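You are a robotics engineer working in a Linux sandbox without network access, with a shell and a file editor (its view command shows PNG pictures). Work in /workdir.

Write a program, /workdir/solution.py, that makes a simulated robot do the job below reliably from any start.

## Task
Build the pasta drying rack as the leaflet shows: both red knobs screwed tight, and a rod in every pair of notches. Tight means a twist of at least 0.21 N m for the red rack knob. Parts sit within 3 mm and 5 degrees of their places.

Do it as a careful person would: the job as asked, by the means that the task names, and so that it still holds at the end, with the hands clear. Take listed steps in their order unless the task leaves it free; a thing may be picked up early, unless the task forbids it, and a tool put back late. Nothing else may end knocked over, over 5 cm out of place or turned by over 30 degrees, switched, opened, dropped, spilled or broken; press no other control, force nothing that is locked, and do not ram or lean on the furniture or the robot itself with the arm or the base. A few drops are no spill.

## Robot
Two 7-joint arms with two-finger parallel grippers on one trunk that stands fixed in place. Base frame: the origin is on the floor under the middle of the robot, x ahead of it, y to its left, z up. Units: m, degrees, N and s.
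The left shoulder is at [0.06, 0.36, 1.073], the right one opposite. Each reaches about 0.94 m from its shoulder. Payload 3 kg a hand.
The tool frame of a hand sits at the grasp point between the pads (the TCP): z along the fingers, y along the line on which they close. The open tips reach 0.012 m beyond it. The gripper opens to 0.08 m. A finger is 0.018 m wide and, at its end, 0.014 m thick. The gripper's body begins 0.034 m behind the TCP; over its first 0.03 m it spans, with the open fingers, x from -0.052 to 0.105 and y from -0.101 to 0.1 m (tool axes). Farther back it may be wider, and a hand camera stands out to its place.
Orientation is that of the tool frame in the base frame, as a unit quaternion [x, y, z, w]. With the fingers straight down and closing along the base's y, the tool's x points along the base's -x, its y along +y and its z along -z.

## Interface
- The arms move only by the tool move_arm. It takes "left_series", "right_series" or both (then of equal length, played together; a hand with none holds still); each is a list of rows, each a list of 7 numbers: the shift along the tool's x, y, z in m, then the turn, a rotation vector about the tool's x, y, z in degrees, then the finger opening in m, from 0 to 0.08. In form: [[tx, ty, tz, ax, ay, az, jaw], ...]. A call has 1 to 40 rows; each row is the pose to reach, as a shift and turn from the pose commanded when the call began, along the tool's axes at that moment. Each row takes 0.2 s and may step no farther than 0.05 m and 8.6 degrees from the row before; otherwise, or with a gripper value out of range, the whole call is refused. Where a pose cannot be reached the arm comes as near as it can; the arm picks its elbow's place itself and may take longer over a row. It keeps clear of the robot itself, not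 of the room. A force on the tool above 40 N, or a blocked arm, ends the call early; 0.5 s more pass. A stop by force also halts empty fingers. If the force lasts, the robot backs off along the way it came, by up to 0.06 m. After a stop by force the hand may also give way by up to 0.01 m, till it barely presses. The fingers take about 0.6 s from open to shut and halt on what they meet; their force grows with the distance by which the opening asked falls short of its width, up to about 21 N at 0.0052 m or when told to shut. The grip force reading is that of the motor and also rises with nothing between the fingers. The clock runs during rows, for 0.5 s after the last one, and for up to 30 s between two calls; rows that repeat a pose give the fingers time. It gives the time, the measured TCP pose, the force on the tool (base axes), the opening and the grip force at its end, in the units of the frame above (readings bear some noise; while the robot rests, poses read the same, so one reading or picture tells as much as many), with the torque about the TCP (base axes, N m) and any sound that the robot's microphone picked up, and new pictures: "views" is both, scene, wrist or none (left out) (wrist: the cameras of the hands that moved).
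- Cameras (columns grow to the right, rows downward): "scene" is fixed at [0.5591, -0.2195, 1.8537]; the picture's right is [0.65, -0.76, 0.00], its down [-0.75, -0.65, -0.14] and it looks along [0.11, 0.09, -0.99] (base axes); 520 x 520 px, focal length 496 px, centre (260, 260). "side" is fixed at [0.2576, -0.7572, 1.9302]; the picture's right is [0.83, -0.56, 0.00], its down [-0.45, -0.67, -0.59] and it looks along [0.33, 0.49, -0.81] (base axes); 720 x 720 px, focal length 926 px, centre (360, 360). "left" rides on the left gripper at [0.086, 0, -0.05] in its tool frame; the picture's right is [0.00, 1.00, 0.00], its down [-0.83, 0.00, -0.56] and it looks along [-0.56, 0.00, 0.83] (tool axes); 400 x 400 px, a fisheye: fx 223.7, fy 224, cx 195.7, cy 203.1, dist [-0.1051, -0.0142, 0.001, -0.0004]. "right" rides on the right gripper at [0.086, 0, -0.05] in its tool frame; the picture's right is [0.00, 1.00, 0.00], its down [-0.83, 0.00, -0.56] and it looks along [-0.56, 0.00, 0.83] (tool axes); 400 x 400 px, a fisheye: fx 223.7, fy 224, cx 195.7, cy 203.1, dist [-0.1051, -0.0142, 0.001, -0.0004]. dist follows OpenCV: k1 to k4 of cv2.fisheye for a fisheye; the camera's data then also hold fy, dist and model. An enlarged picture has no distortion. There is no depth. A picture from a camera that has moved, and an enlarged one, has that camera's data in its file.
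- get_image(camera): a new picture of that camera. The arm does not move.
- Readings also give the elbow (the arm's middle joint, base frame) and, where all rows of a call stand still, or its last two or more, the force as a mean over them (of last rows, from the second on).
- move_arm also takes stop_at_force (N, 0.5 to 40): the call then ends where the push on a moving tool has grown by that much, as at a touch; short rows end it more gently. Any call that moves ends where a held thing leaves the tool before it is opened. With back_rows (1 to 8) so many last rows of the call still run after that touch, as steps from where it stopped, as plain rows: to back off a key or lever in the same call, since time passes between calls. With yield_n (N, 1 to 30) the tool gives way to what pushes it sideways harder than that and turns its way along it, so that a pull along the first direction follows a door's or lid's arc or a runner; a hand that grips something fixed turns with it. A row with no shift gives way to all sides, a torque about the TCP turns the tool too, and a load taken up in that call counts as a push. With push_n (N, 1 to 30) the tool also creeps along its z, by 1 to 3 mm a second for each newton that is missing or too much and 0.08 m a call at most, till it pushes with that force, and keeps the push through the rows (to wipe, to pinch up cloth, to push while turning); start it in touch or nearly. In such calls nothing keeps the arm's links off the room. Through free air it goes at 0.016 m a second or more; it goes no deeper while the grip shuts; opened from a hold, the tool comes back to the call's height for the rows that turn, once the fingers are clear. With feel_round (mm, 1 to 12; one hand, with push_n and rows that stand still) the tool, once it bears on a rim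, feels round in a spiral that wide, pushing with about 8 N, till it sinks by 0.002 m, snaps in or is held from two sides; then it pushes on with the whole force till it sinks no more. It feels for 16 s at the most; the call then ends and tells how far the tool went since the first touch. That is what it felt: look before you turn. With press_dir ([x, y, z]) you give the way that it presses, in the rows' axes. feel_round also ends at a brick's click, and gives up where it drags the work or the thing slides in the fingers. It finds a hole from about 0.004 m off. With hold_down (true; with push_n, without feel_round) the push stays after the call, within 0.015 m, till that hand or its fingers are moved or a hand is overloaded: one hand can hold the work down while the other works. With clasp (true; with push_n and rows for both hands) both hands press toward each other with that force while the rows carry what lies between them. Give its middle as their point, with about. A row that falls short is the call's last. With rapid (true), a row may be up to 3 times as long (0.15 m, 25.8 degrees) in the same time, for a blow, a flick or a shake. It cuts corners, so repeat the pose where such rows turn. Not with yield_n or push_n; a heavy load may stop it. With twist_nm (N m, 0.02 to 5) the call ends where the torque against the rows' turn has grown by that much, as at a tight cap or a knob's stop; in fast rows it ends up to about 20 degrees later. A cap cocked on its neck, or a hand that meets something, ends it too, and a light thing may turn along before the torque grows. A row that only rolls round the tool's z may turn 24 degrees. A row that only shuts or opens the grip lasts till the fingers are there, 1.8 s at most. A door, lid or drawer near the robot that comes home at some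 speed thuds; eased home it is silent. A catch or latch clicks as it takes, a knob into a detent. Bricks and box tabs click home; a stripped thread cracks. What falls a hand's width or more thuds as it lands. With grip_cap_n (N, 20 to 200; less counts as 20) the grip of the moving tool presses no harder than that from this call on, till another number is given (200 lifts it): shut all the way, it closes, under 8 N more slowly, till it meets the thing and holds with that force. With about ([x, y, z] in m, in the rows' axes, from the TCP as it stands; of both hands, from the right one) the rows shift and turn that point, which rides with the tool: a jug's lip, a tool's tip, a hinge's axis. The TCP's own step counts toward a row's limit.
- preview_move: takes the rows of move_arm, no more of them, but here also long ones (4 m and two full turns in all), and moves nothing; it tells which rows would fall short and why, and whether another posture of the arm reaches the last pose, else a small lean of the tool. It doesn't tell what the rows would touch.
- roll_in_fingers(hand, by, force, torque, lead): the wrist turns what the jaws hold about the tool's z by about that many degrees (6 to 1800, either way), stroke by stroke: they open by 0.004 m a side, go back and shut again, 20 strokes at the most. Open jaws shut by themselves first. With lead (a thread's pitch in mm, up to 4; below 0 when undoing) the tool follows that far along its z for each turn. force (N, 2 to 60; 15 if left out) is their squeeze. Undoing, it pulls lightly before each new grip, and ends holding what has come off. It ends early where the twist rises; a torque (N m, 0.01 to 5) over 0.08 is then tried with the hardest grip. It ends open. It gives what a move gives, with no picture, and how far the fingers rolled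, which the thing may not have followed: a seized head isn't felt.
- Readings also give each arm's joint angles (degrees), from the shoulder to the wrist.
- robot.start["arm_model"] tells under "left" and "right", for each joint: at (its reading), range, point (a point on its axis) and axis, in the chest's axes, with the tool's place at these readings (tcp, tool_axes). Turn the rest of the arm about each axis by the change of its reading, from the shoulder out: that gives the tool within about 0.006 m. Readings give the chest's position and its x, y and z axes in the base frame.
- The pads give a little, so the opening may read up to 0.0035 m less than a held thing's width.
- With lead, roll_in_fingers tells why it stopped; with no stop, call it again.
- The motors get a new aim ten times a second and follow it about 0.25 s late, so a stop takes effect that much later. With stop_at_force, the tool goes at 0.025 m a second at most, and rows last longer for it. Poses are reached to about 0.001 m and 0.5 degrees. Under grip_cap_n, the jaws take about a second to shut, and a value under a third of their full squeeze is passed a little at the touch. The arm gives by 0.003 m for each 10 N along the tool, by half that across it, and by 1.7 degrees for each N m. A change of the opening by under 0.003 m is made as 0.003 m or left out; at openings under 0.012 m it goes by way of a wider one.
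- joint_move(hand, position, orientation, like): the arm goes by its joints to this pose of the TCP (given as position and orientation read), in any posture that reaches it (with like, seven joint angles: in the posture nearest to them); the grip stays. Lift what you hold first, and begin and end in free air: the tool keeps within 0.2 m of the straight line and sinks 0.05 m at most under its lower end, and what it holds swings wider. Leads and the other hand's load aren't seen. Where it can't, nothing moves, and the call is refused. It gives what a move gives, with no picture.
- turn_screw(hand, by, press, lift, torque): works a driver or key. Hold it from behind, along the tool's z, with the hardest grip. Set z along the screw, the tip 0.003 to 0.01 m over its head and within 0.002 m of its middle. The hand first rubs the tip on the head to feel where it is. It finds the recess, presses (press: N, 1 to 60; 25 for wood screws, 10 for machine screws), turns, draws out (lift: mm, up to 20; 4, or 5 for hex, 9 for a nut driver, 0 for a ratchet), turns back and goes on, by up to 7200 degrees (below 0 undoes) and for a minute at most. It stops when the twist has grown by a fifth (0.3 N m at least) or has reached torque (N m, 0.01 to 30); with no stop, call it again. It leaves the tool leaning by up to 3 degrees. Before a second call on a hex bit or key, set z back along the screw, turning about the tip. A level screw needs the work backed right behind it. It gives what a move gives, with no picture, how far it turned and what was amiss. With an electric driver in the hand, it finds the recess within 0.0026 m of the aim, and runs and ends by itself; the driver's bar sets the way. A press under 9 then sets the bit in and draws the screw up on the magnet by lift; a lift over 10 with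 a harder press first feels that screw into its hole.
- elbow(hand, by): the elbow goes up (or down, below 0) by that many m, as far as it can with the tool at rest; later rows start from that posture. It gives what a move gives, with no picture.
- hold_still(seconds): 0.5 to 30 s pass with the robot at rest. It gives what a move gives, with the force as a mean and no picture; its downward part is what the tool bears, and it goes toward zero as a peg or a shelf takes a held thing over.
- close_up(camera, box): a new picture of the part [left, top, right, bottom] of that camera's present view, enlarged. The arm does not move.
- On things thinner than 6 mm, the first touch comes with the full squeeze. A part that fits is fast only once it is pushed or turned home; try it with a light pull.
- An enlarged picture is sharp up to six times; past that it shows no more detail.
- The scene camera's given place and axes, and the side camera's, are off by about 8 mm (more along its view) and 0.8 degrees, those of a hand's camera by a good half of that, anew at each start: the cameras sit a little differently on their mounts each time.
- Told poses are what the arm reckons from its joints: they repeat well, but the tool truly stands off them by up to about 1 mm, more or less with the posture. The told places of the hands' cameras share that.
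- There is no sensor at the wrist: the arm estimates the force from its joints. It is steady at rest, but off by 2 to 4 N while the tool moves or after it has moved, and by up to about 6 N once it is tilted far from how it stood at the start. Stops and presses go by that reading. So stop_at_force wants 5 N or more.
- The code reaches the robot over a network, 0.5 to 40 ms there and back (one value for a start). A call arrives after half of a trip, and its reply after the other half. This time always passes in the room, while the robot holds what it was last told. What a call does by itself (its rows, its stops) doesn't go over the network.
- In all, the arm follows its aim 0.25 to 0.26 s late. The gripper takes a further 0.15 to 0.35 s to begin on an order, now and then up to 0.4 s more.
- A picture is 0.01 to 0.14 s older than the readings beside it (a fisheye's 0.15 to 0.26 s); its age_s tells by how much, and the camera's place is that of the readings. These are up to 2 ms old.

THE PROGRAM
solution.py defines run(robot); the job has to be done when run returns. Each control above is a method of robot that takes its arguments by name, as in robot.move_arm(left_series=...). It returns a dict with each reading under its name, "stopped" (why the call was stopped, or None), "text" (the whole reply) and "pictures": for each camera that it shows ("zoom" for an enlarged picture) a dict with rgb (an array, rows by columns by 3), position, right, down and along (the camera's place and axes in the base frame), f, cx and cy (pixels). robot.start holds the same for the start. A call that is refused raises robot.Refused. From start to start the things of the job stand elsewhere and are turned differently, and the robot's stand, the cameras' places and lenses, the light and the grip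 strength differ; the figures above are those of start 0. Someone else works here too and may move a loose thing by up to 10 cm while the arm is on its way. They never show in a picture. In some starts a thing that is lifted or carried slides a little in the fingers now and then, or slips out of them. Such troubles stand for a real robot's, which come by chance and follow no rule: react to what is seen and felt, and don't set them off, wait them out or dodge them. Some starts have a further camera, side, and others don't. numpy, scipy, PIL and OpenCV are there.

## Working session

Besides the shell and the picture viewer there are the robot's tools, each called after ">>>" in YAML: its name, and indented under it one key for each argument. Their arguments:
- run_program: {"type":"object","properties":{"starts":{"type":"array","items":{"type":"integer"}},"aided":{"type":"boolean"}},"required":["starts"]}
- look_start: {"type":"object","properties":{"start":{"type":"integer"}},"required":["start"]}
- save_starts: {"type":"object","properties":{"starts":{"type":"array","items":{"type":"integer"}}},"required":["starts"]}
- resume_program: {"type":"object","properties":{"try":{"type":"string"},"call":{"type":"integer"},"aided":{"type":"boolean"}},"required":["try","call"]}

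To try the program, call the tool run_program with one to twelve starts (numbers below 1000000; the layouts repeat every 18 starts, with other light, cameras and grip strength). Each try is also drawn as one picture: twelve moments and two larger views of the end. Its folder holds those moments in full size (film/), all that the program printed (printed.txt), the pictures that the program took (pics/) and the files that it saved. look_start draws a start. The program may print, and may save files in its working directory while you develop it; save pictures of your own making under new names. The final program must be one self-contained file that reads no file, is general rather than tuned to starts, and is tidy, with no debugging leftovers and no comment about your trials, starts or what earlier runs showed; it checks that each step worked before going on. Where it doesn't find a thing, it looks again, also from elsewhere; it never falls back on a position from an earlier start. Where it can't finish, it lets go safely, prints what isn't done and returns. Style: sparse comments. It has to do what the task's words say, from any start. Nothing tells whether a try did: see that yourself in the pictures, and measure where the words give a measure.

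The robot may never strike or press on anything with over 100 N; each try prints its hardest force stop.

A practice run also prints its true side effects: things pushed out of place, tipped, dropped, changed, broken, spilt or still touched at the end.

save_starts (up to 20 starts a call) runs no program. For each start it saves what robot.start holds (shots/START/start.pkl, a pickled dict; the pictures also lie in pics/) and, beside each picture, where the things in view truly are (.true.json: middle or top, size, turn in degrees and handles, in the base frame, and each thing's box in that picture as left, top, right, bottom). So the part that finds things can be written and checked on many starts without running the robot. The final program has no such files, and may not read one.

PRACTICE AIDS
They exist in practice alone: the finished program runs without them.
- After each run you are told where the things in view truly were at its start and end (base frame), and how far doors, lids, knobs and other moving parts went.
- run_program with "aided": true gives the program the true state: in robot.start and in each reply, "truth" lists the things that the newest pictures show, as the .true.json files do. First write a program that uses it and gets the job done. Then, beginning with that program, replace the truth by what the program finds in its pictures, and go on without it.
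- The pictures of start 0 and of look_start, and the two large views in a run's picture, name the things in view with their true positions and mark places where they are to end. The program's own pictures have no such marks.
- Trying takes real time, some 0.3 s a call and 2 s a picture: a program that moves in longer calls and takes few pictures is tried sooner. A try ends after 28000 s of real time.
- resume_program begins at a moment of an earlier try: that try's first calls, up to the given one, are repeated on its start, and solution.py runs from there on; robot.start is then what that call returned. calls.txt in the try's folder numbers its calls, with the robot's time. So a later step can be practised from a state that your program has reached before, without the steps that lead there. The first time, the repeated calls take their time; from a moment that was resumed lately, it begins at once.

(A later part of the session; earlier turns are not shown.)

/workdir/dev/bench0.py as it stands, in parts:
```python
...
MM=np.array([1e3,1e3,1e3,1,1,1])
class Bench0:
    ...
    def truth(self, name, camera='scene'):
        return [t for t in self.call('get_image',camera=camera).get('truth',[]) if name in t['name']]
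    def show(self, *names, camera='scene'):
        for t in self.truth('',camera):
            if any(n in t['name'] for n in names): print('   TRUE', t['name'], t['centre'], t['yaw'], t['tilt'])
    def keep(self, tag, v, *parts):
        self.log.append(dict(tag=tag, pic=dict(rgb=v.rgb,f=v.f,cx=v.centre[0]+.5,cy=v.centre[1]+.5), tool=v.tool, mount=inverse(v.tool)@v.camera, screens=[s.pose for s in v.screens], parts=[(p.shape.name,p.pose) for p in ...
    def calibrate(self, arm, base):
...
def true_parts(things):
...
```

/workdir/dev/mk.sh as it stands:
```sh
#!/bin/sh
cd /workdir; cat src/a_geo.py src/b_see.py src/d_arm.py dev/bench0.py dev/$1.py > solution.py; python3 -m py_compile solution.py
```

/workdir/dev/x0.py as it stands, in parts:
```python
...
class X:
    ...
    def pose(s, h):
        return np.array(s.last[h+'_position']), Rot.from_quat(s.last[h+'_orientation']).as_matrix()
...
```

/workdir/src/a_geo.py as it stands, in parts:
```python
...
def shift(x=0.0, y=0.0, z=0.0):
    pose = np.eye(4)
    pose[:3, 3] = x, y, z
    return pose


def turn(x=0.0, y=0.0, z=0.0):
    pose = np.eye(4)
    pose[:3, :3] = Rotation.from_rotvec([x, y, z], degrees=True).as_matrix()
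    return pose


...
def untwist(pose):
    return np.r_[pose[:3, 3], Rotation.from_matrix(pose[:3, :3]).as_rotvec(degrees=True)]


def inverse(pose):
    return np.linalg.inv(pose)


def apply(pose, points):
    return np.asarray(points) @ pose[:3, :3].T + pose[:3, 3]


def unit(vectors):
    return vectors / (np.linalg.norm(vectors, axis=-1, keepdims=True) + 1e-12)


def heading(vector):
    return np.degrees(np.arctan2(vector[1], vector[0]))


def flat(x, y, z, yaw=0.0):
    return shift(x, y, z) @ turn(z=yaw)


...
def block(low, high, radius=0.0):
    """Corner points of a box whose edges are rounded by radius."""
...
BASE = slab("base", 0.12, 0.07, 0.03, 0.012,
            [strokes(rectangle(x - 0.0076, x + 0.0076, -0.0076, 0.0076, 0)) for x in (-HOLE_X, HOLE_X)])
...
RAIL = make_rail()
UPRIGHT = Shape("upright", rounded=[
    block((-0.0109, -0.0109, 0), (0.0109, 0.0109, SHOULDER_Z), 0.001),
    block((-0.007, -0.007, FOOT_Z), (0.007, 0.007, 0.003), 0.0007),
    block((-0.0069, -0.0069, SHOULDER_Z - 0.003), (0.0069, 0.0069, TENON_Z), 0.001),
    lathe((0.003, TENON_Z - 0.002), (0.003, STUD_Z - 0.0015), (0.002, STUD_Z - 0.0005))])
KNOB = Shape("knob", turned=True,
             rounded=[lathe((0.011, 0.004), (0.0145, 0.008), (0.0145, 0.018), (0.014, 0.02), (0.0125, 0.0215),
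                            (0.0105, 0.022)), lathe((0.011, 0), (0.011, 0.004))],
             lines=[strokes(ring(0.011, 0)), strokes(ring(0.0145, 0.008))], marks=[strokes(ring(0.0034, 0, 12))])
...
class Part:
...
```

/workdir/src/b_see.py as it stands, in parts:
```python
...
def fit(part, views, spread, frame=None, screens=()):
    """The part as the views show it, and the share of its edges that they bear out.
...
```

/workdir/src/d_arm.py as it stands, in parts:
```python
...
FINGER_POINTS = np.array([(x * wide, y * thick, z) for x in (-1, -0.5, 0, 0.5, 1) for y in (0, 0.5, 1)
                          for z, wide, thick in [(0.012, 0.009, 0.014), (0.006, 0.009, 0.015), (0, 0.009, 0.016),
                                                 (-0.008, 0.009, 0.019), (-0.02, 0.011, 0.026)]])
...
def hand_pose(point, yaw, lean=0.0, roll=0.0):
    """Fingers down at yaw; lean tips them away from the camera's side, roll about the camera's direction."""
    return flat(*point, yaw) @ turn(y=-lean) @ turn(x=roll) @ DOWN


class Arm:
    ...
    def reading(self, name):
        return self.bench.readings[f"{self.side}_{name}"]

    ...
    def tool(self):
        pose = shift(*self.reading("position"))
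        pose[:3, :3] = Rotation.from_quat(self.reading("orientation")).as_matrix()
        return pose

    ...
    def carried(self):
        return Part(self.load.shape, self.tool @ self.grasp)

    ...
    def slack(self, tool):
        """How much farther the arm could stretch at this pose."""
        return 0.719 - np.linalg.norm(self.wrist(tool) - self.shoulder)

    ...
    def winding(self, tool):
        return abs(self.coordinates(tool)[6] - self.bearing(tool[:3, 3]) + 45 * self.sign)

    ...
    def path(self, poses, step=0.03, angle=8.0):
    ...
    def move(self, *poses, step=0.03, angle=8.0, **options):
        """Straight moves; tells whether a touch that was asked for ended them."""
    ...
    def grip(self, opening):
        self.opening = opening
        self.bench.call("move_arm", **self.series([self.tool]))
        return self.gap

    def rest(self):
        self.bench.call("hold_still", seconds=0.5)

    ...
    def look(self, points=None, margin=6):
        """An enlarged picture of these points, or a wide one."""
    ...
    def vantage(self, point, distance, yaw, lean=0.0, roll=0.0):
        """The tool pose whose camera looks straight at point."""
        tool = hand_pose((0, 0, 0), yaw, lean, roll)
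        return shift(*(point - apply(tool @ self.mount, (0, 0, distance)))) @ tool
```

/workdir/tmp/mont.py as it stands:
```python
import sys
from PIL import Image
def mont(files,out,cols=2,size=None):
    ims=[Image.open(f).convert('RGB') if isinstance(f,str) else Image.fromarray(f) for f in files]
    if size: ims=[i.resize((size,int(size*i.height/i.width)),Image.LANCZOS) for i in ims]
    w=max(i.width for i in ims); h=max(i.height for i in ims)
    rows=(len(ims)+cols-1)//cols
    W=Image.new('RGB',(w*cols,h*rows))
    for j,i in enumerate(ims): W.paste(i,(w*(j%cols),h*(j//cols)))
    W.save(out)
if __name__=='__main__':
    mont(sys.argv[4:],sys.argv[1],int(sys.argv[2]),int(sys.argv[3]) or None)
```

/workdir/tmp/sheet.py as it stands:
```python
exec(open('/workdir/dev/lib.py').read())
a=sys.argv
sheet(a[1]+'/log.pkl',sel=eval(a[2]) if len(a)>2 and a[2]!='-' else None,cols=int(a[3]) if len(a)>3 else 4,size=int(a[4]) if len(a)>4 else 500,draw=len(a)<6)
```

View /workdir/tmp/a.png

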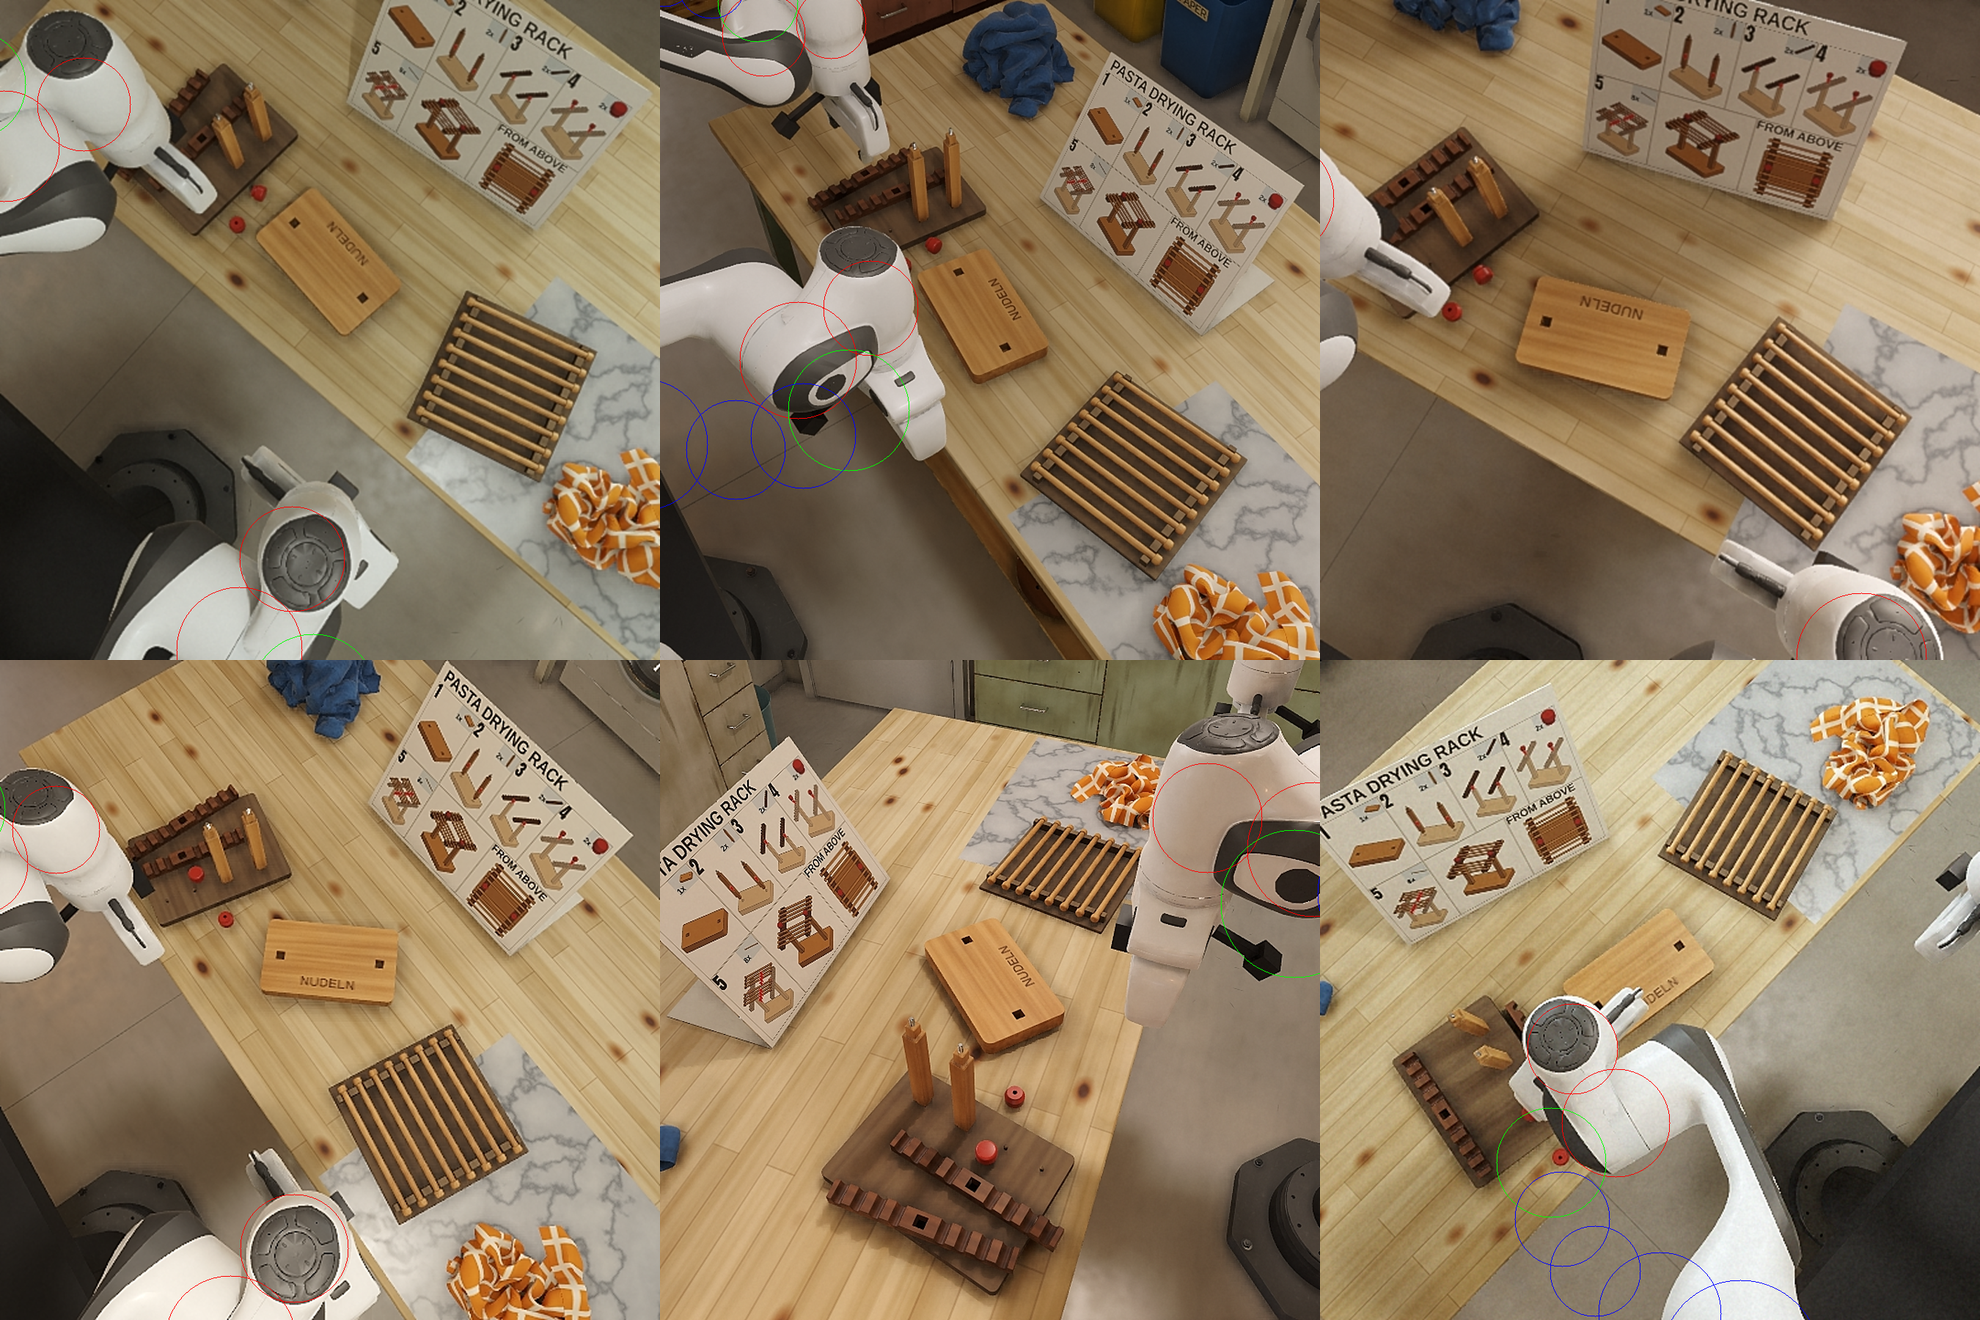

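```bash
cd /workdir; cat > dev/e9.py <<'E'
def main(b, robot):
    L,R=b.left,b.right; L.opening=.05
    P=true_parts(__import__('json').load(open('/workdir/shots/5/pics/000_scene.true.json'))['things'])
    b.verbose=False
    rail=P['rail'][1]
    yaw=(heading(rail.pose[:3,0])+90)%180-90
    c=rail.middle
    L.move(shift(z=.05)@L.tool,hand_pose(c+[-.03,0,.26],yaw,8)); L.rest()
    v=L.look(rail.corners); best=[]
    for s in (90,-90):
        r=Part(RAIL,flat(*c,yaw)@turn(x=s)@shift(z=-.009)); r2,sc=fit(r,[v],[.003,.003,.001,.3,.3,2]); best.append((sc,s,r2))
    sc,s,rail=max(best,key=lambda t:t[0]); b.keep('side',v,rail)
    yaw=heading(rail.pose[:3,0]); c=rail.middle
    g=hand_pose(c+[0,0,.018],yaw,0)
    L.grip(.032); L.move(shift(z=.05)@g,g); print(L.grip(0)); L.load=rail; L.grasp=inverse(L.tool)@rail.pose
    L.move(shift(z=.04)@L.tool)
    put=hand_pose((.72,.58,g[2,3]),0)
    L.move(shift(z=.04)@put); L.move(shift(z=-.003)@put,step=.005,stop_at_force=6); rail=L.carried; L.grip(.035); L.move(shift(z=.04)@L.tool)
    b.show('rail',camera='left')
    n=rail.pose[:3,2]*[1,1,0]; c=rail.middle*[1,1,0]+[0,0,.74]
    yaw=heading(n); yaw=(yaw+90+30)%180-90-30
    L.grip(.016)
    pivot=c-n*.009
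    def at(a,back=0):
        r=np.hypot(.018,.026); t=np.arctan2(.026,.018)+np.radians(a)
        return hand_pose(pivot+n*(r*np.cos(t)+.009+back)+[0,0,r*np.sin(t)+.012-.006],yaw)
    L.move(shift(z=.03)@at(0,.006),at(0,.006))
    b.verbose=True
    L.move(*[at(a) for a in range(0,60,5)])
    b.verbose=False
    L.move(shift(z=.08)@L.tool); L.rest()
    b.show('rail',camera='left')
    b.keep('tipped',L.look())
    # knob upside down at .605,.363
    k=P['knob'][1]; c=k.middle
    g=hand_pose(c+[0,0,.006],-170,0)
    L.grip(.045); L.move(shift(z=.08)@g); L.rest(); v=L.look(k.corners); k,s=fit(k,[v],[.002,.002,.0005,.1,.1,.1]); b.keep('k',v,k); c=k.middle
    L.move(shift(z=.04)@hand_pose(c+[0,0,.006],-170,0),hand_pose(c+[0,0,.006],-170,0)); print(L.grip(0)); L.move(shift(z=.05)@L.tool)
    put=hand_pose((.68,.68,c[2]+.006),-170,0); L.move(shift(z=.05)@put); L.move(shift(z=-.003)@put,step=.005,stop_at_force=6); L.grip(.045);  L.move(shift(z=.05)@L.tool)
    b.show('knob',camera='left')
E
dev/mk.sh e9
```

```text
(no output)
```

>>> resume_program:
  try: "009_start5"
  call: 60
  aided: true

```text
start 5: the program ran to its end; ended at 114 s after 32 calls; force stops 0; side effects: none; picture: runs/016_start5/film.png
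truly, at the start (base frame, m): pasta rack base middle [0.726, 0.048, 0.755], turned -99.0 degrees; pasta rack upright middle [0.857, 0.305, 0.843], turned -99.0 degrees; notched rail middle [0.795, 0.447, 0.765], turned -99.0 degrees; pasta rack upright middle [0.788, 0.316, 0.843], turned -99.0 degrees; notched rail middle [0.737, 0.263, 0.753], turned -101.0 degrees; drying rod middle [0.671, -0.319, 0.76], turned -166.0 degrees; drying rod middle [0.699, -0.312, 0.76], turned 14.0 degrees; drying rod middle [0.729, -0.305, 0.76], turned -166.0 degrees; drying rod middle [0.759, -0.298, 0.76], turned -166.0 degrees; drying rod middle [0.788, -0.291, 0.76], turned -166.0 degrees; drying rod middle [0.817, -0.284, 0.76], turned -166.0 degrees; drying rod middle [0.845, -0.277, 0.76], turned 14.0 degrees; drying rod middle [0.875, -0.269, 0.76], turned -166.0 degrees; red rack knob middle [0.693, 0.344, 0.767], turned -122.0 degrees; red rack knob middle [0.605, 0.363, 0.751], turned -57.0 degrees; pasta rack parts board middle [0.783, 0.378, 0.752], turned -99.0 degrees
truly, at the end (base frame, m): 
0.0177
   TRUE notched rail [0.795, 0.447, 0.765] -99.0 0
   TRUE notched rail [0.722, 0.578, 0.753] -90.0 90
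15 move_arm l  t 94.6 [0.721, 0.5902, 0.7759] F [0.6, -0.9, 0.6] T [0.0, -0.08, 0.09] gap 0.0156 0.0
   TRUE notched rail [0.795, 0.447, 0.765] -99.0 0
   TRUE notched rail [0.722, 0.598, 0.749] -90.0 0
0.0262
```

```bash
cd /workdir; python3 - <<'E'
import glob,sys
sys.path.insert(0,'tmp')
from mont import mont
f=sorted(glob.glob('runs/016_start5/pics/*.png')); print(f)
mont(f[-5:]+sorted(glob.glob('runs/016_start5/film/*.png'))[-1:],'tmp/a.png',3,500)
E
```

```text
['runs/016_start5/pics/072_scene.png', 'runs/016_start5/pics/076_zoom.png', 'runs/016_start5/pics/088_left.png', 'runs/016_start5/pics/095_left.png', 'runs/016_start5/pics/096_zoom.png', 'runs/016_start5/pics/101_zoom.png', 'runs/016_start5/pics/110_left.png']
```

View /workdir/tmp/a.png

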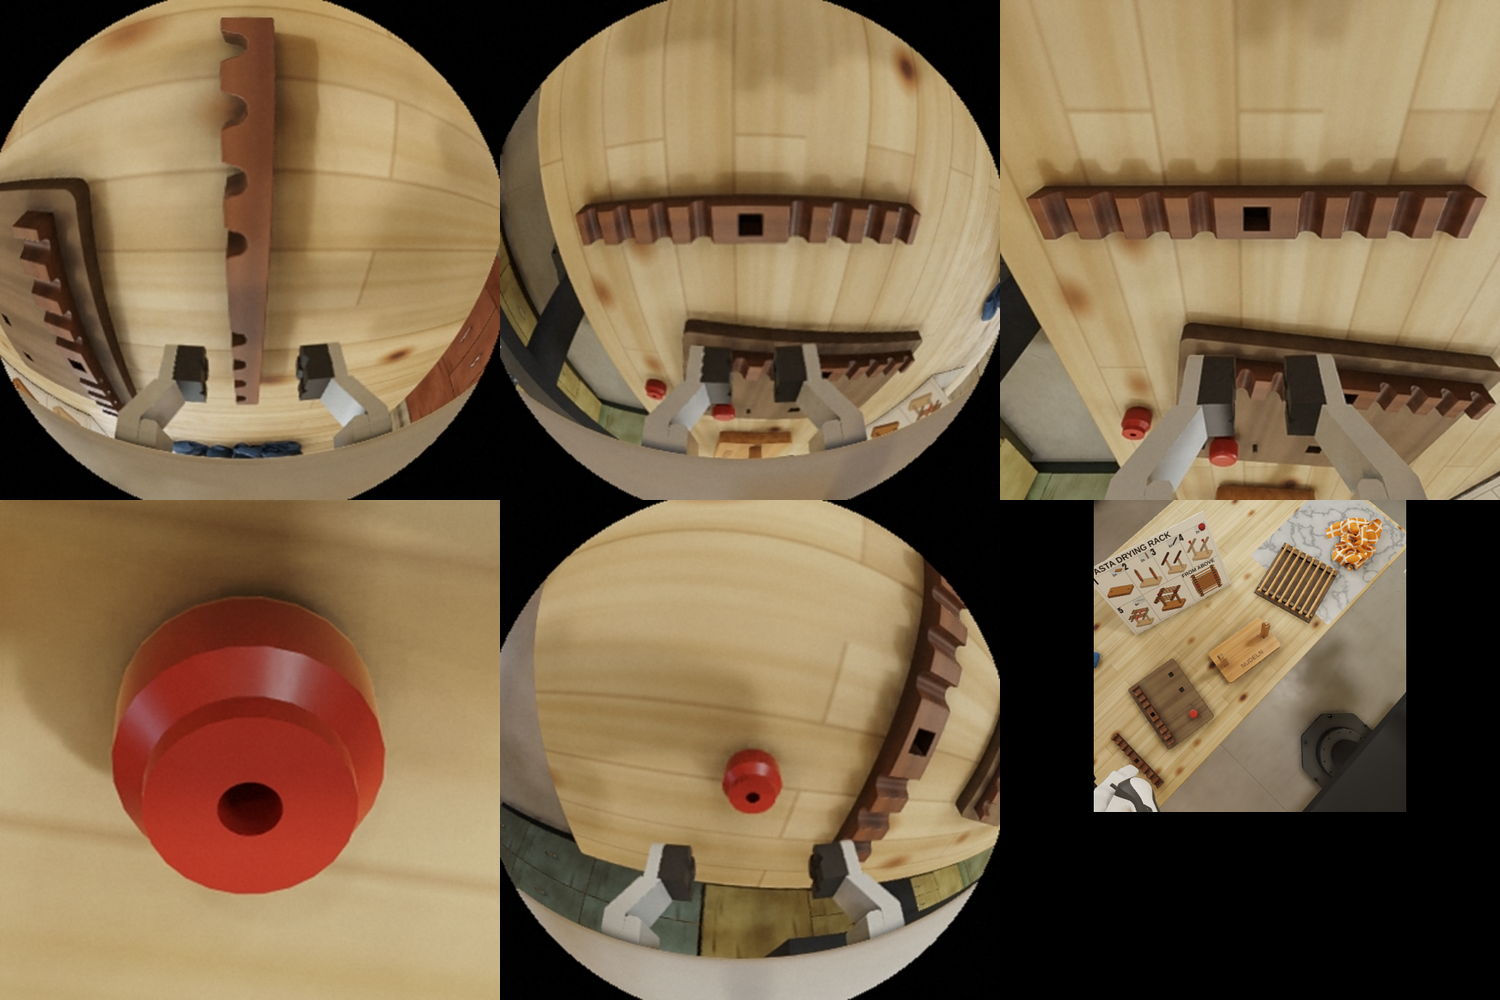

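```bash
cd /workdir; tail -2 runs/016_start5/calls.txt; cat > dev/e10.py <<'E'
def main(b, robot):
    L,R=b.left,b.right; L.opening=.045
    b.verbose=False
    c=np.array([.68,.68,.751])
    yaw=-165
    def see(tag,guess):
        L.rest(); v=L.look(guess.corners,12); k,s=fit(guess,[v],[.002,.002,.001,3,3,3]); b.keep(tag,v,k)
        print(tag,k.middle,k.pose[:3,2],s,L.gap,L.reading('joint angles')); return k
    k=see('k',Part(KNOB,shift(*c)@turn(x=180)@shift(z=-.011)))
    for step in range(2):
        p=apply(k.pose,(0,0,.013)); p[2]=.7575
        g=hand_pose(p,yaw,25); print('slack',L.slack(g))
        if step==0: L.move(shift(z=.04)@g)
        L.move(g); k=see('before',k); L.grip(0); L.load=k; L.grasp=inverse(L.tool)@k.pose
        k=see('held',L.carried); L.grasp=inverse(L.tool)@k.pose
        put=hand_pose(p,yaw,-47)
        L.move(shift(z=.012)@g,shift(z=.012)@put)
        k=see('turned',L.carried); L.grasp=inverse(L.tool)@k.pose
        low=apply(k.pose,KNOB.points)[:,2].min()-.74
        print(L.move(shift(z=-low-.001)@L.tool,step=.004,stop_at_force=6),L.tool[:3,3],L.reading('contact_force'))
        k=L.carried
        L.grip(.036)
        a=k.pose[:3,2]
        if step==0: a=unit(a*[1,1,0]); m=k.middle*[1,1,0]+[0,0,.754]
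        else: a=np.array([0,0,1.]); m=k.middle*[1,1,0]+[0,0,.751]
        P=shift(*m); P[:3,:3]=Rotation.align_vectors([a],[[0,0,1]])[0].as_matrix()
        k=see('released',Part(KNOB,P@shift(z=-.011)))
        L.move(shift(z=.004)@L.tool)
    L.move(shift(z=.05)@L.tool); see('end',k)
E
dev/mk.sh e10
```

```text
91 113.5 s move_arm
92 113.5 s get_image
```

>>> resume_program:
  try: "016_start5"
  call: 92

```text
start 5: the program ran to its end; ended at 145 s after 35 calls; force stops 0; side effects: none; picture: runs/017_start5/film.png
truly, at the start (base frame, m): pasta rack base middle [0.726, 0.048, 0.755], turned -99.0 degrees; pasta rack upright middle [0.857, 0.305, 0.843], turned -99.0 degrees; notched rail middle [0.795, 0.447, 0.765], turned -99.0 degrees; pasta rack upright middle [0.788, 0.316, 0.843], turned -99.0 degrees; notched rail middle [0.737, 0.263, 0.753], turned -101.0 degrees; drying rod middle [0.671, -0.319, 0.76], turned -166.0 degrees; drying rod middle [0.699, -0.312, 0.76], turned 14.0 degrees; drying rod middle [0.729, -0.305, 0.76], turned -166.0 degrees; drying rod middle [0.759, -0.298, 0.76], turned -166.0 degrees; drying rod middle [0.788, -0.291, 0.76], turned -166.0 degrees; drying rod middle [0.817, -0.284, 0.76], turned -166.0 degrees; drying rod middle [0.845, -0.277, 0.76], turned 14.0 degrees; drying rod middle [0.875, -0.269, 0.76], turned -166.0 degrees; red rack knob middle [0.693, 0.344, 0.767], turned -122.0 degrees; red rack knob middle [0.605, 0.363, 0.751], turned -57.0 degrees; pasta rack parts board middle [0.783, 0.378, 0.752], turned -99.0 degrees
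truly, at the end (base frame, m): pasta rack base middle [0.726, 0.048, 0.755], turned -99.0 degrees; pasta rack upright middle [0.74, 0.137, 0.85], turned -99.0 degrees; notched rail middle [0.795, 0.447, 0.765], turned -99.0 degrees; pasta rack upright middle [0.712, -0.041, 0.85], turned -99.0 degrees; notched rail middle [0.722, 0.598, 0.749], turned -90.0 degrees; drying rod middle [0.671, -0.319, 0.76], turned -166.0 degrees; drying rod middle [0.699, -0.312, 0.76], turned 14.0 degrees; drying rod middle [0.729, -0.305, 0.76], turned -166.0 degrees; drying rod middle [0.759, -0.298, 0.76], turned -166.0 degrees; drying rod middle [0.788, -0.291, 0.76], turned -166.0 degrees; drying rod middle [0.817, -0.284, 0.76], turned -166.0 degrees; drying rod middle [0.845, -0.277, 0.76], turned 14.0 degrees; drying rod middle [0.875, -0.269, 0.76], turned -166.0 degrees; red rack knob middle [0.693, 0.344, 0.767], turned -122.0 degrees; red rack knob middle [0.682, 0.68, 0.751], turned -97.0 degrees; pasta rack parts board middle [0.783, 0.378, 0.752], turned -99.0 degrees
k [0.6791 0.6794 0.7498] [-0.0098  0.0019 -1.    ] 0.9562187 0.0452 [-40.5, 47.3, 15.6, 90.0, -16.3, 44.9, -188.3]
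slack 0.010797498980648745
before [0.6787 0.6796 0.75  ] [ 0.0107  0.0043 -0.9999] 0.969974 0.0452 [-31.2, 73.0, 11.3, 45.5, -15.2, 87.5, -186.4]
held [0.6783 0.6793 0.7501] [ 0.0119  0.0033 -0.9999] 0.93091047 0.0265 [-31.2, 73.0, 11.3, 45.5, -15.2, 87.5, -186.4]
turned [0.6855 0.6805 0.7665] [ 0.9247  0.2446 -0.2918] 0.9632211 0.0265 [-40.3, 54.7, 8.0, 109.3, -22.0, -29.5, -179.9]
False [0.6796 0.6795 0.7582] [1.2, 1.1, 2.3]
released [0.6801 0.6795 0.7533] [0.969  0.2471 0.0003] 0.9642233 0.0364 [-41.0, 56.5, 9.1, 108.3, -20.5, -29.9, -182.2]
slack 0.007883869783326558
before [0.6787 0.6793 0.7525] [ 0.9684  0.2489 -0.0173] 0.98552644 0.0364 [-31.0, 73.5, 11.4, 44.4, -15.1, 87.8, -186.5]
held [0.6786 0.6788 0.7526] [ 0.97    0.2422 -0.0196] 0.98228776 0.0265 [-31.0, 73.5, 11.4, 44.4, -15.1, 87.8, -186.5]
turned [0.687  0.6808 0.7642] [0.3227 0.07   0.9439] 0.9777785 0.0265 [-38.8, 54.7, 6.6, 108.6, -21.7, -29.3, -178.5]
False [0.6823 0.6799 0.7583] [2.2, 0.1, -0.3]
released [0.683  0.6799 0.7507] [ 0.0048 -0.0024  1.    ] 0.9634643 0.0364 [-39.5, 56.4, 7.7, 107.8, -20.3, -29.7, -180.8]
end [0.6823 0.6798 0.7496] [0.06   0.0245 0.9979] 0.9881618 0.0364 [-40.4, 48.4, 8.2, 112.6, -22.4, -26.7, -177.9]
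```

```bash
cd /workdir; tail -1 runs/017_start5/calls.txt; cat > dev/e11.py <<'E'
def main(b, robot):
    L,R=b.left,b.right; L.opening=.045
    b.verbose=False
    P=true_parts(__import__('json').load(open('/workdir/shots/5/pics/000_scene.true.json'))['things'])
    base=Part(BASE,b.state['base']); ups=[Part(UPRIGHT,p) for p in b.state['ups']]
    L.move(shift(z=.1)@L.tool); L.move(hand_pose((.66,.6,1.0),0))
    rails=[]
    for rail,up in [(Part(RAIL,flat(.722,.598,.74,0)),ups[0]),(Part(RAIL,flat(.795,.447,.756,-9)),ups[1])]:
        yaw=heading(rail.pose[:3,0]); g=hand_pose(apply(rail.pose,(0,0,.016)),yaw,8)
        L.move(shift(z=.22)@g,shift(z=.05)@g); L.rest()
        v=L.look(apply(rail.pose,block((-.06,-.013,0),(.06,.013,.018)))); r3,s=fit(rail,[v],[.002,.002,.001,.3,.3,1])
        g=hand_pose(apply(r3.pose,(0,0,.017)),heading(r3.pose[:3,0]),8)
        L.move(g); L.grip(0); L.load=r3; L.grasp=inverse(L.tool)@r3.pose
        L.move(shift(z=.22)@L.tool)
        goal=up.pose@shift(z=.15)
        L.move(goal@shift(0,.035,.06)@inverse(L.grasp),goal@shift(0,.035,.04)@inverse(L.grasp)); L.rest()
        held=L.carried
        v1=L.look(); v2=L.look(apply(held.pose,block((-.03,-.013,0),(.03,.013,.018)))); v3=L.look(apply(up.pose,block((-.012,-.012,.13),(.012,.012,.18))))
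        h2,s=fit(held,[v1,v2],[.001,.001,.001,1,1,1],frame=L.tool)
        u2,s=fit(up,[v1,v3],[.001,.001,.0005,.1,.1,2],frame=up.pose,screens=[h2])
        L.grasp=inverse(L.tool)@h2.pose; goal=flat(*apply(u2.pose,(0,0,.15+.017)),heading(u2.pose[:3,0]))@shift(z=-.017)
        L.move(goal@shift(z=.037)@inverse(L.grasp)); L.move(goal@shift(z=.021)@inverse(L.grasp),step=.008)
        L.move(goal@shift(z=-.004)@inverse(L.grasp),step=.004,stop_at_force=10)
        print('in',untwist(inverse(goal)@L.carried.pose)*MM); rails.append(L.carried)
        L.grip(.045); L.move(shift(z=.07)@L.tool)
    L.move(hand_pose((.55,.5,1.05),0))
    base=b.calibrate(R,base); b.state['rails']=[r.pose for r in rails]
    rods=sorted(P['rod'],key=lambda r:r.pose[0,3])
    for yaw,lean,pt,d,tag in [(14,0,rods[3].middle,.3,'all'),(104,-20,rods[3].middle,.3,'all'),(14,0,apply(rods[0].pose,(0,0,.1)),.16,'end'),(14,20,apply(rods[0].pose,(0,0,.1)),.16,'end'),(104,-34,apply(rods[0].pose,(0,0,.1)),.16,'end'),(104,-34,apply(rods[0].pose,(0,0,-.1)),.16,'end')]:
        R.move(R.vantage(pt,d,yaw,lean)); R.rest(); b.keep(tag,R.look() if tag=='all' else R.look(pt+block([-.022]*3,[.022]*3)),*rods[:3])
E
dev/mk.sh e11
```

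```text
127 145.4 s close_up
```

>>> resume_program:
  try: "017_start5"
  call: 127

```text
start 5: the program ran to its end; ended at 239 s after 63 calls; force stops 0; side effects: none; picture: runs/018_start5/film.png
truly, at the start (base frame, m): pasta rack base middle [0.726, 0.048, 0.755], turned -99.0 degrees; pasta rack upright middle [0.857, 0.305, 0.843], turned -99.0 degrees; notched rail middle [0.795, 0.447, 0.765], turned -99.0 degrees; pasta rack upright middle [0.788, 0.316, 0.843], turned -99.0 degrees; notched rail middle [0.737, 0.263, 0.753], turned -101.0 degrees; drying rod middle [0.671, -0.319, 0.76], turned -166.0 degrees; drying rod middle [0.699, -0.312, 0.76], turned 14.0 degrees; drying rod middle [0.729, -0.305, 0.76], turned -166.0 degrees; drying rod middle [0.759, -0.298, 0.76], turned -166.0 degrees; drying rod middle [0.788, -0.291, 0.76], turned -166.0 degrees; drying rod middle [0.817, -0.284, 0.76], turned -166.0 degrees; drying rod middle [0.845, -0.277, 0.76], turned 14.0 degrees; drying rod middle [0.875, -0.269, 0.76], turned -166.0 degrees; red rack knob middle [0.693, 0.344, 0.767], turned -122.0 degrees; red rack knob middle [0.605, 0.363, 0.751], turned -57.0 degrees; pasta rack parts board middle [0.783, 0.378, 0.752], turned -99.0 degrees
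truly, at the end (base frame, m): pasta rack base middle [0.726, 0.048, 0.755], turned -99.0 degrees; pasta rack upright middle [0.74, 0.137, 0.85], turned -99.0 degrees; notched rail middle [0.742, 0.137, 0.94], turned -99.0 degrees; pasta rack upright middle [0.712, -0.041, 0.85], turned -99.0 degrees; notched rail middle [0.712, -0.041, 0.929], turned -99.0 degrees; drying rod middle [0.671, -0.319, 0.76], turned -166.0 degrees; drying rod middle [0.699, -0.312, 0.76], turned 14.0 degrees; drying rod middle [0.729, -0.305, 0.76], turned -166.0 degrees; drying rod middle [0.759, -0.298, 0.76], turned -166.0 degrees; drying rod middle [0.788, -0.291, 0.76], turned -166.0 degrees; drying rod middle [0.817, -0.284, 0.76], turned -166.0 degrees; drying rod middle [0.845, -0.277, 0.76], turned 14.0 degrees; drying rod middle [0.875, -0.269, 0.76], turned -166.0 degrees; red rack knob middle [0.693, 0.344, 0.767], turned -122.0 degrees; red rack knob middle [0.682, 0.68, 0.751], turned -97.0 degrees; rod board middle [0.773, -0.294, 0.752], turned -76.0 degrees
in [ 0.0152  0.2916  0.2679  0.0042 -0.0609 -0.1278]
in [ 0.5375 -0.0445 16.8855 -0.0599 -0.1744 -0.181 ]
```

```bash
cd /workdir; cp runs/018_start5/state.pkl tmp/state.pkl; python3 tmp/sheet.py runs/018_start5 - 3 640
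```

```text
(no output)
```

View /workdir/tmp/a.png

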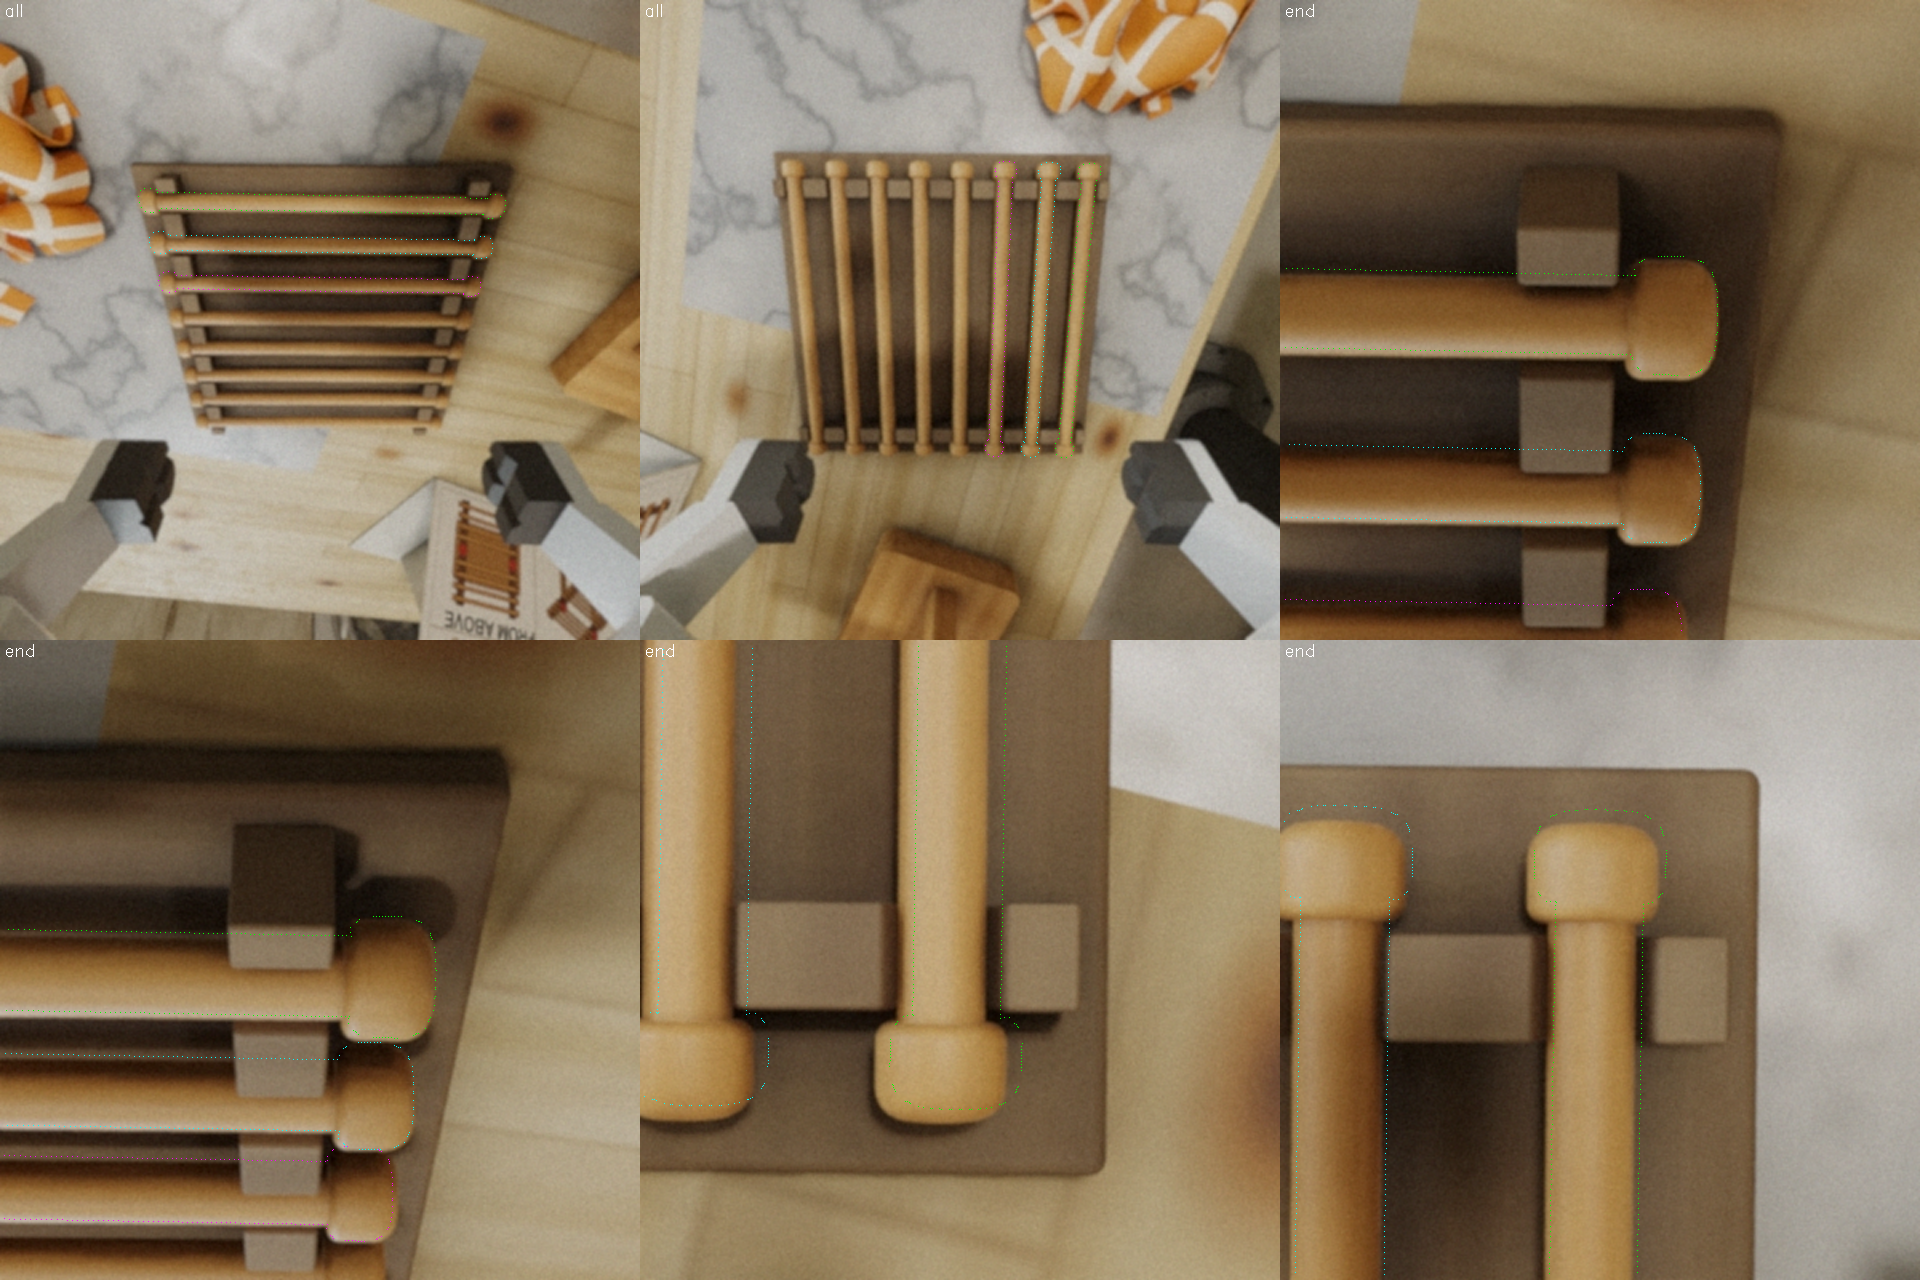

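```bash
cd /workdir; cat > dev/e12.py <<'E'
def main(b, robot):
    L,R=b.left,b.right
    b.verbose=False
    for a in (L,R):
        p=a.tool[:3,3]; a.move(hand_pose((min(p[0],.6),p[1],1.07),0))
    L.move(hand_pose((.5,.45,1.07),0))
    def now(): return true_parts(b.truth('base'))['base'][0].pose
    base=true_parts(robot.start['truth'])['base'][0].pose
    base=flat(*base[:3,3],(heading(base[:3,0])+90)%180-90)
    def push(arm,spot,n,motion,opening,lean,flip=0):
        nonlocal base
        # spot, n in the base's frame; n is the pushing direction
        P=apply(base,(*spot,0)); N=base[:3,:3]@[*n,0]
        T=hand_pose((0,0,0),heading(N)+flip,lean)
        f=apply(T,FINGER_POINTS); low=f[:,2].min()
        z=.748-low; inside=f[f[:,2]+z<.772]
        T=shift(*(P-N*(inside@N).max())[:2],z)@T
        print('slack',arm.slack(T),arm.winding(T))
        arm.grip(opening); arm.move(shift(0,0,.2)@T,shift(*-.008*N[:2],.04)@T,shift(*-.008*N)@T)
        ways=[base@m@inverse(base)@T for m in motion]
        arm.move(T,*ways,step=.008,angle=2.5); F=arm.reading('contact_force')
        arm.move(shift(*-.006*(base@motion[-1])[:3,:3]@[*n,0])@arm.tool); arm.move(shift(z=.2)@arm.tool); 
        arm.move(hand_pose((.55,arm.sign*.35,1.05),0))
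        new=now(); 
        if (new[:3,0]@(base@motion[-1])[:3,0])<0: new=new@turn(z=180)
        print('wanted',(untwist(motion[-1])*MM)[[0,1,5]],'got',(untwist(inverse(base)@new)*MM)[[0,1,5]],'F',F,'now',new[:2,3],heading(new[:3,0])); base=new
    push(R,(-.095,-.07),(0,1),[shift(y=.05)],0,0)
    arc=lambda cx,cy,a:[shift(cx,cy)@turn(z=t)@shift(-cx,-cy) for t in np.linspace(0,a,8)[1:]]
    push(L,(-.055,.07),(0,-1),arc(.10,0,25),.08,15)
    push(L,(-.055,.07),(0,-1),arc(.06,0,25),.08,15)
    push(R,(0,-.07),(0,1),[shift(-.025,.04)],.08,10)
E
dev/mk.sh e12
```

```text
(no output)
```

>>> run_program:
  starts: [14]
  aided: true

```text
start 14: the program ran to its end; ended at 13 s after 6 calls; force stops 1, the hardest at 40 N; side effects: none; picture: runs/019_start14/film.png
truly, at the start (base frame, m): pasta rack base middle [0.783, -0.031, 0.755], turned 157.0 degrees; pasta rack upright middle [0.82, 0.222, 0.843], turned -89.0 degrees; notched rail middle [0.753, 0.37, 0.765], turned -99.0 degrees; pasta rack upright middle [0.75, 0.22, 0.843], turned -89.0 degrees; notched rail middle [0.734, 0.292, 0.765], turned -89.0 degrees; drying rod middle [0.664, -0.369, 0.76], turned -179.0 degrees; drying rod middle [0.693, -0.369, 0.76], turned 1.0 degrees; drying rod middle [0.724, -0.368, 0.76], turned -179.0 degrees; drying rod middle [0.754, -0.368, 0.76], turned -179.0 degrees; drying rod middle [0.784, -0.368, 0.76], turned -179.0 degrees; drying rod middle [0.814, -0.367, 0.76], turned -179.0 degrees; drying rod middle [0.843, -0.367, 0.76], turned 1.0 degrees; drying rod middle [0.874, -0.367, 0.76], turned -179.0 degrees; red rack knob middle [0.685, 0.219, 0.767], turned -89.0 degrees; red rack knob middle [0.63, 0.217, 0.767], turned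 -89.0 degrees; rod board middle [0.769, -0.368, 0.752], turned -89.0 degrees
truly, at the end (base frame, m): pasta rack base middle [0.8, -0.007, 0.755], turned 148.0 degrees; pasta rack upright middle [0.82, 0.222, 0.843], turned -89.0 degrees; notched rail middle [0.753, 0.37, 0.765], turned -99.0 degrees; pasta rack upright middle [0.75, 0.22, 0.843], turned -89.0 degrees; notched rail middle [0.734, 0.292, 0.765], turned -89.0 degrees; drying rod middle [0.664, -0.369, 0.76], turned -179.0 degrees; drying rod middle [0.693, -0.369, 0.76], turned 1.0 degrees; drying rod middle [0.724, -0.368, 0.76], turned -179.0 degrees; drying rod middle [0.754, -0.368, 0.76], turned -179.0 degrees; drying rod middle [0.784, -0.368, 0.76], turned -179.0 degrees; drying rod middle [0.814, -0.367, 0.76], turned -179.0 degrees; drying rod middle [0.843, -0.367, 0.76], turned 1.0 degrees; drying rod middle [0.874, -0.367, 0.76], turned -179.0 degrees; red rack knob middle [0.685, 0.219, 0.767], turned -89.0 degrees; red rack knob middle [0.63, 0.217, 0.767], turned -89.0 degrees; pasta rack parts board middle [0.734, 0.28, 0.752], turned -89.0 degrees
slack 0.12529041046810174 3.8717897694940717
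SETBACK right hand: stopped in row 8 (right hand): the force on the tool passed its limit at 40 N (the readings are from after the stop); the commanded pose is now the measured one
```

```bash
cd /workdir; cat dev/e4.py; grep -n -i "move\|push" runs/006_start0/printed.txt | cut -c1-220 | tail -20; cat runs/019_start14/calls.txt
```

```text
def main(x,robot):
    B = np.array([0.736,-0.028,0.77])
    x.go('right',[0.45,-0.45,1.06])
    x.go('left',[0.66,0.0,1.06])
    for yaw,lean,d in [(0,0,.28),(0,15,.27),(-60,0,.3),(-120,-10,.3),(-180,-34,.27),(-190,-10,.27),(-180,-50,.3)]:
        p,R=aim(B,d,yaw,lean)
        x.go('left',p,R); x.rest()
        x.zoom('left',[80,90,310,320],'base')
        for s in(-1,1): x.at('left',B+s*0.09*np.array([0.139,0.99,0]),33,'hole')
    x.go('left',[0.66,0.1,1.05],down(-90))
    for yaw,lean,d in [(0,-10,0.17),(-20,15,.2)]:
        p,R=aim([0.70,0.143,0.75],d,yaw,lean)
        x.go('left',[0.62,0.1,1.0],R)
        x.go('left',p,R); x.rest()
        x.at('left',[0.683,0.143,0.751],33,'knob');x.at('left',[0.752,0.152,0.753],33,'knob')
    x.go('left',[0.66,0.2,1.03],down(0))
    for yaw,lean,d in [(0,0,.35),(-90,0,.35),(-180,-34,.3)]:
        p,R=aim([0.745,0.33,0.77],d,yaw,lean)
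        x.go('left',p,R); x.rest()
        x.zoom('left',[80,90,310,320],'parts')
        for k in(-.085,0,.085): x.at('left',[0.732+k,0.366+k*0.07,0.77],33,'rail')
        x.at('left',[0.768,0.219,0.92],40,'top')
    U=np.array([0.768,0.219,0.943])
    x.go('left',U+[-0.02,0,0.06],down(-4,15),jaw=0.05); x.rest()
    x.zoom('left',[80,90,310,320],'up'); x.at('left',U-[0,0,.02],45,'top')
    x.go('left',U+[0,0,-0.03]); x.rest()
    x.at('side',U-[0,0,.02],60,'side')
    x.grip('left',0.0); x.rest()
    x.zoom('left',[80,90,310,320],'up'); x.at('left',U-[0,0,.03],50,'top')
    x.go('left',U+[0,0,0.02],step=0.01); x.rest()
    x.zoom('left',[80,90,310,320],'up'); x.at('left',U-[0,0,.13],33,'foot')
    x.go('left',[0.70,0.0,1.0],down(-4,15)); x.rest()
    x.at('side',[0.70,0.0,0.86],60,'side');x.at('side',[0.70,0.0,0.98],60,'side')
    x.go('right',[0.62,-0.17,0.87],down(80,45)); x.rest('right')
    x.snap('right'); x.at('right',[0.70,0.0,0.85],45,'r'); x.at('right',[0.70,0.0,1.0],55,'r')
    x.save()
1 1.0 s move_arm
2 1.7 s move_arm
3 4.8 s move_arm
4 6.4 s move_arm
5 11.1 s move_arm
6 13.3 s move_arm
```

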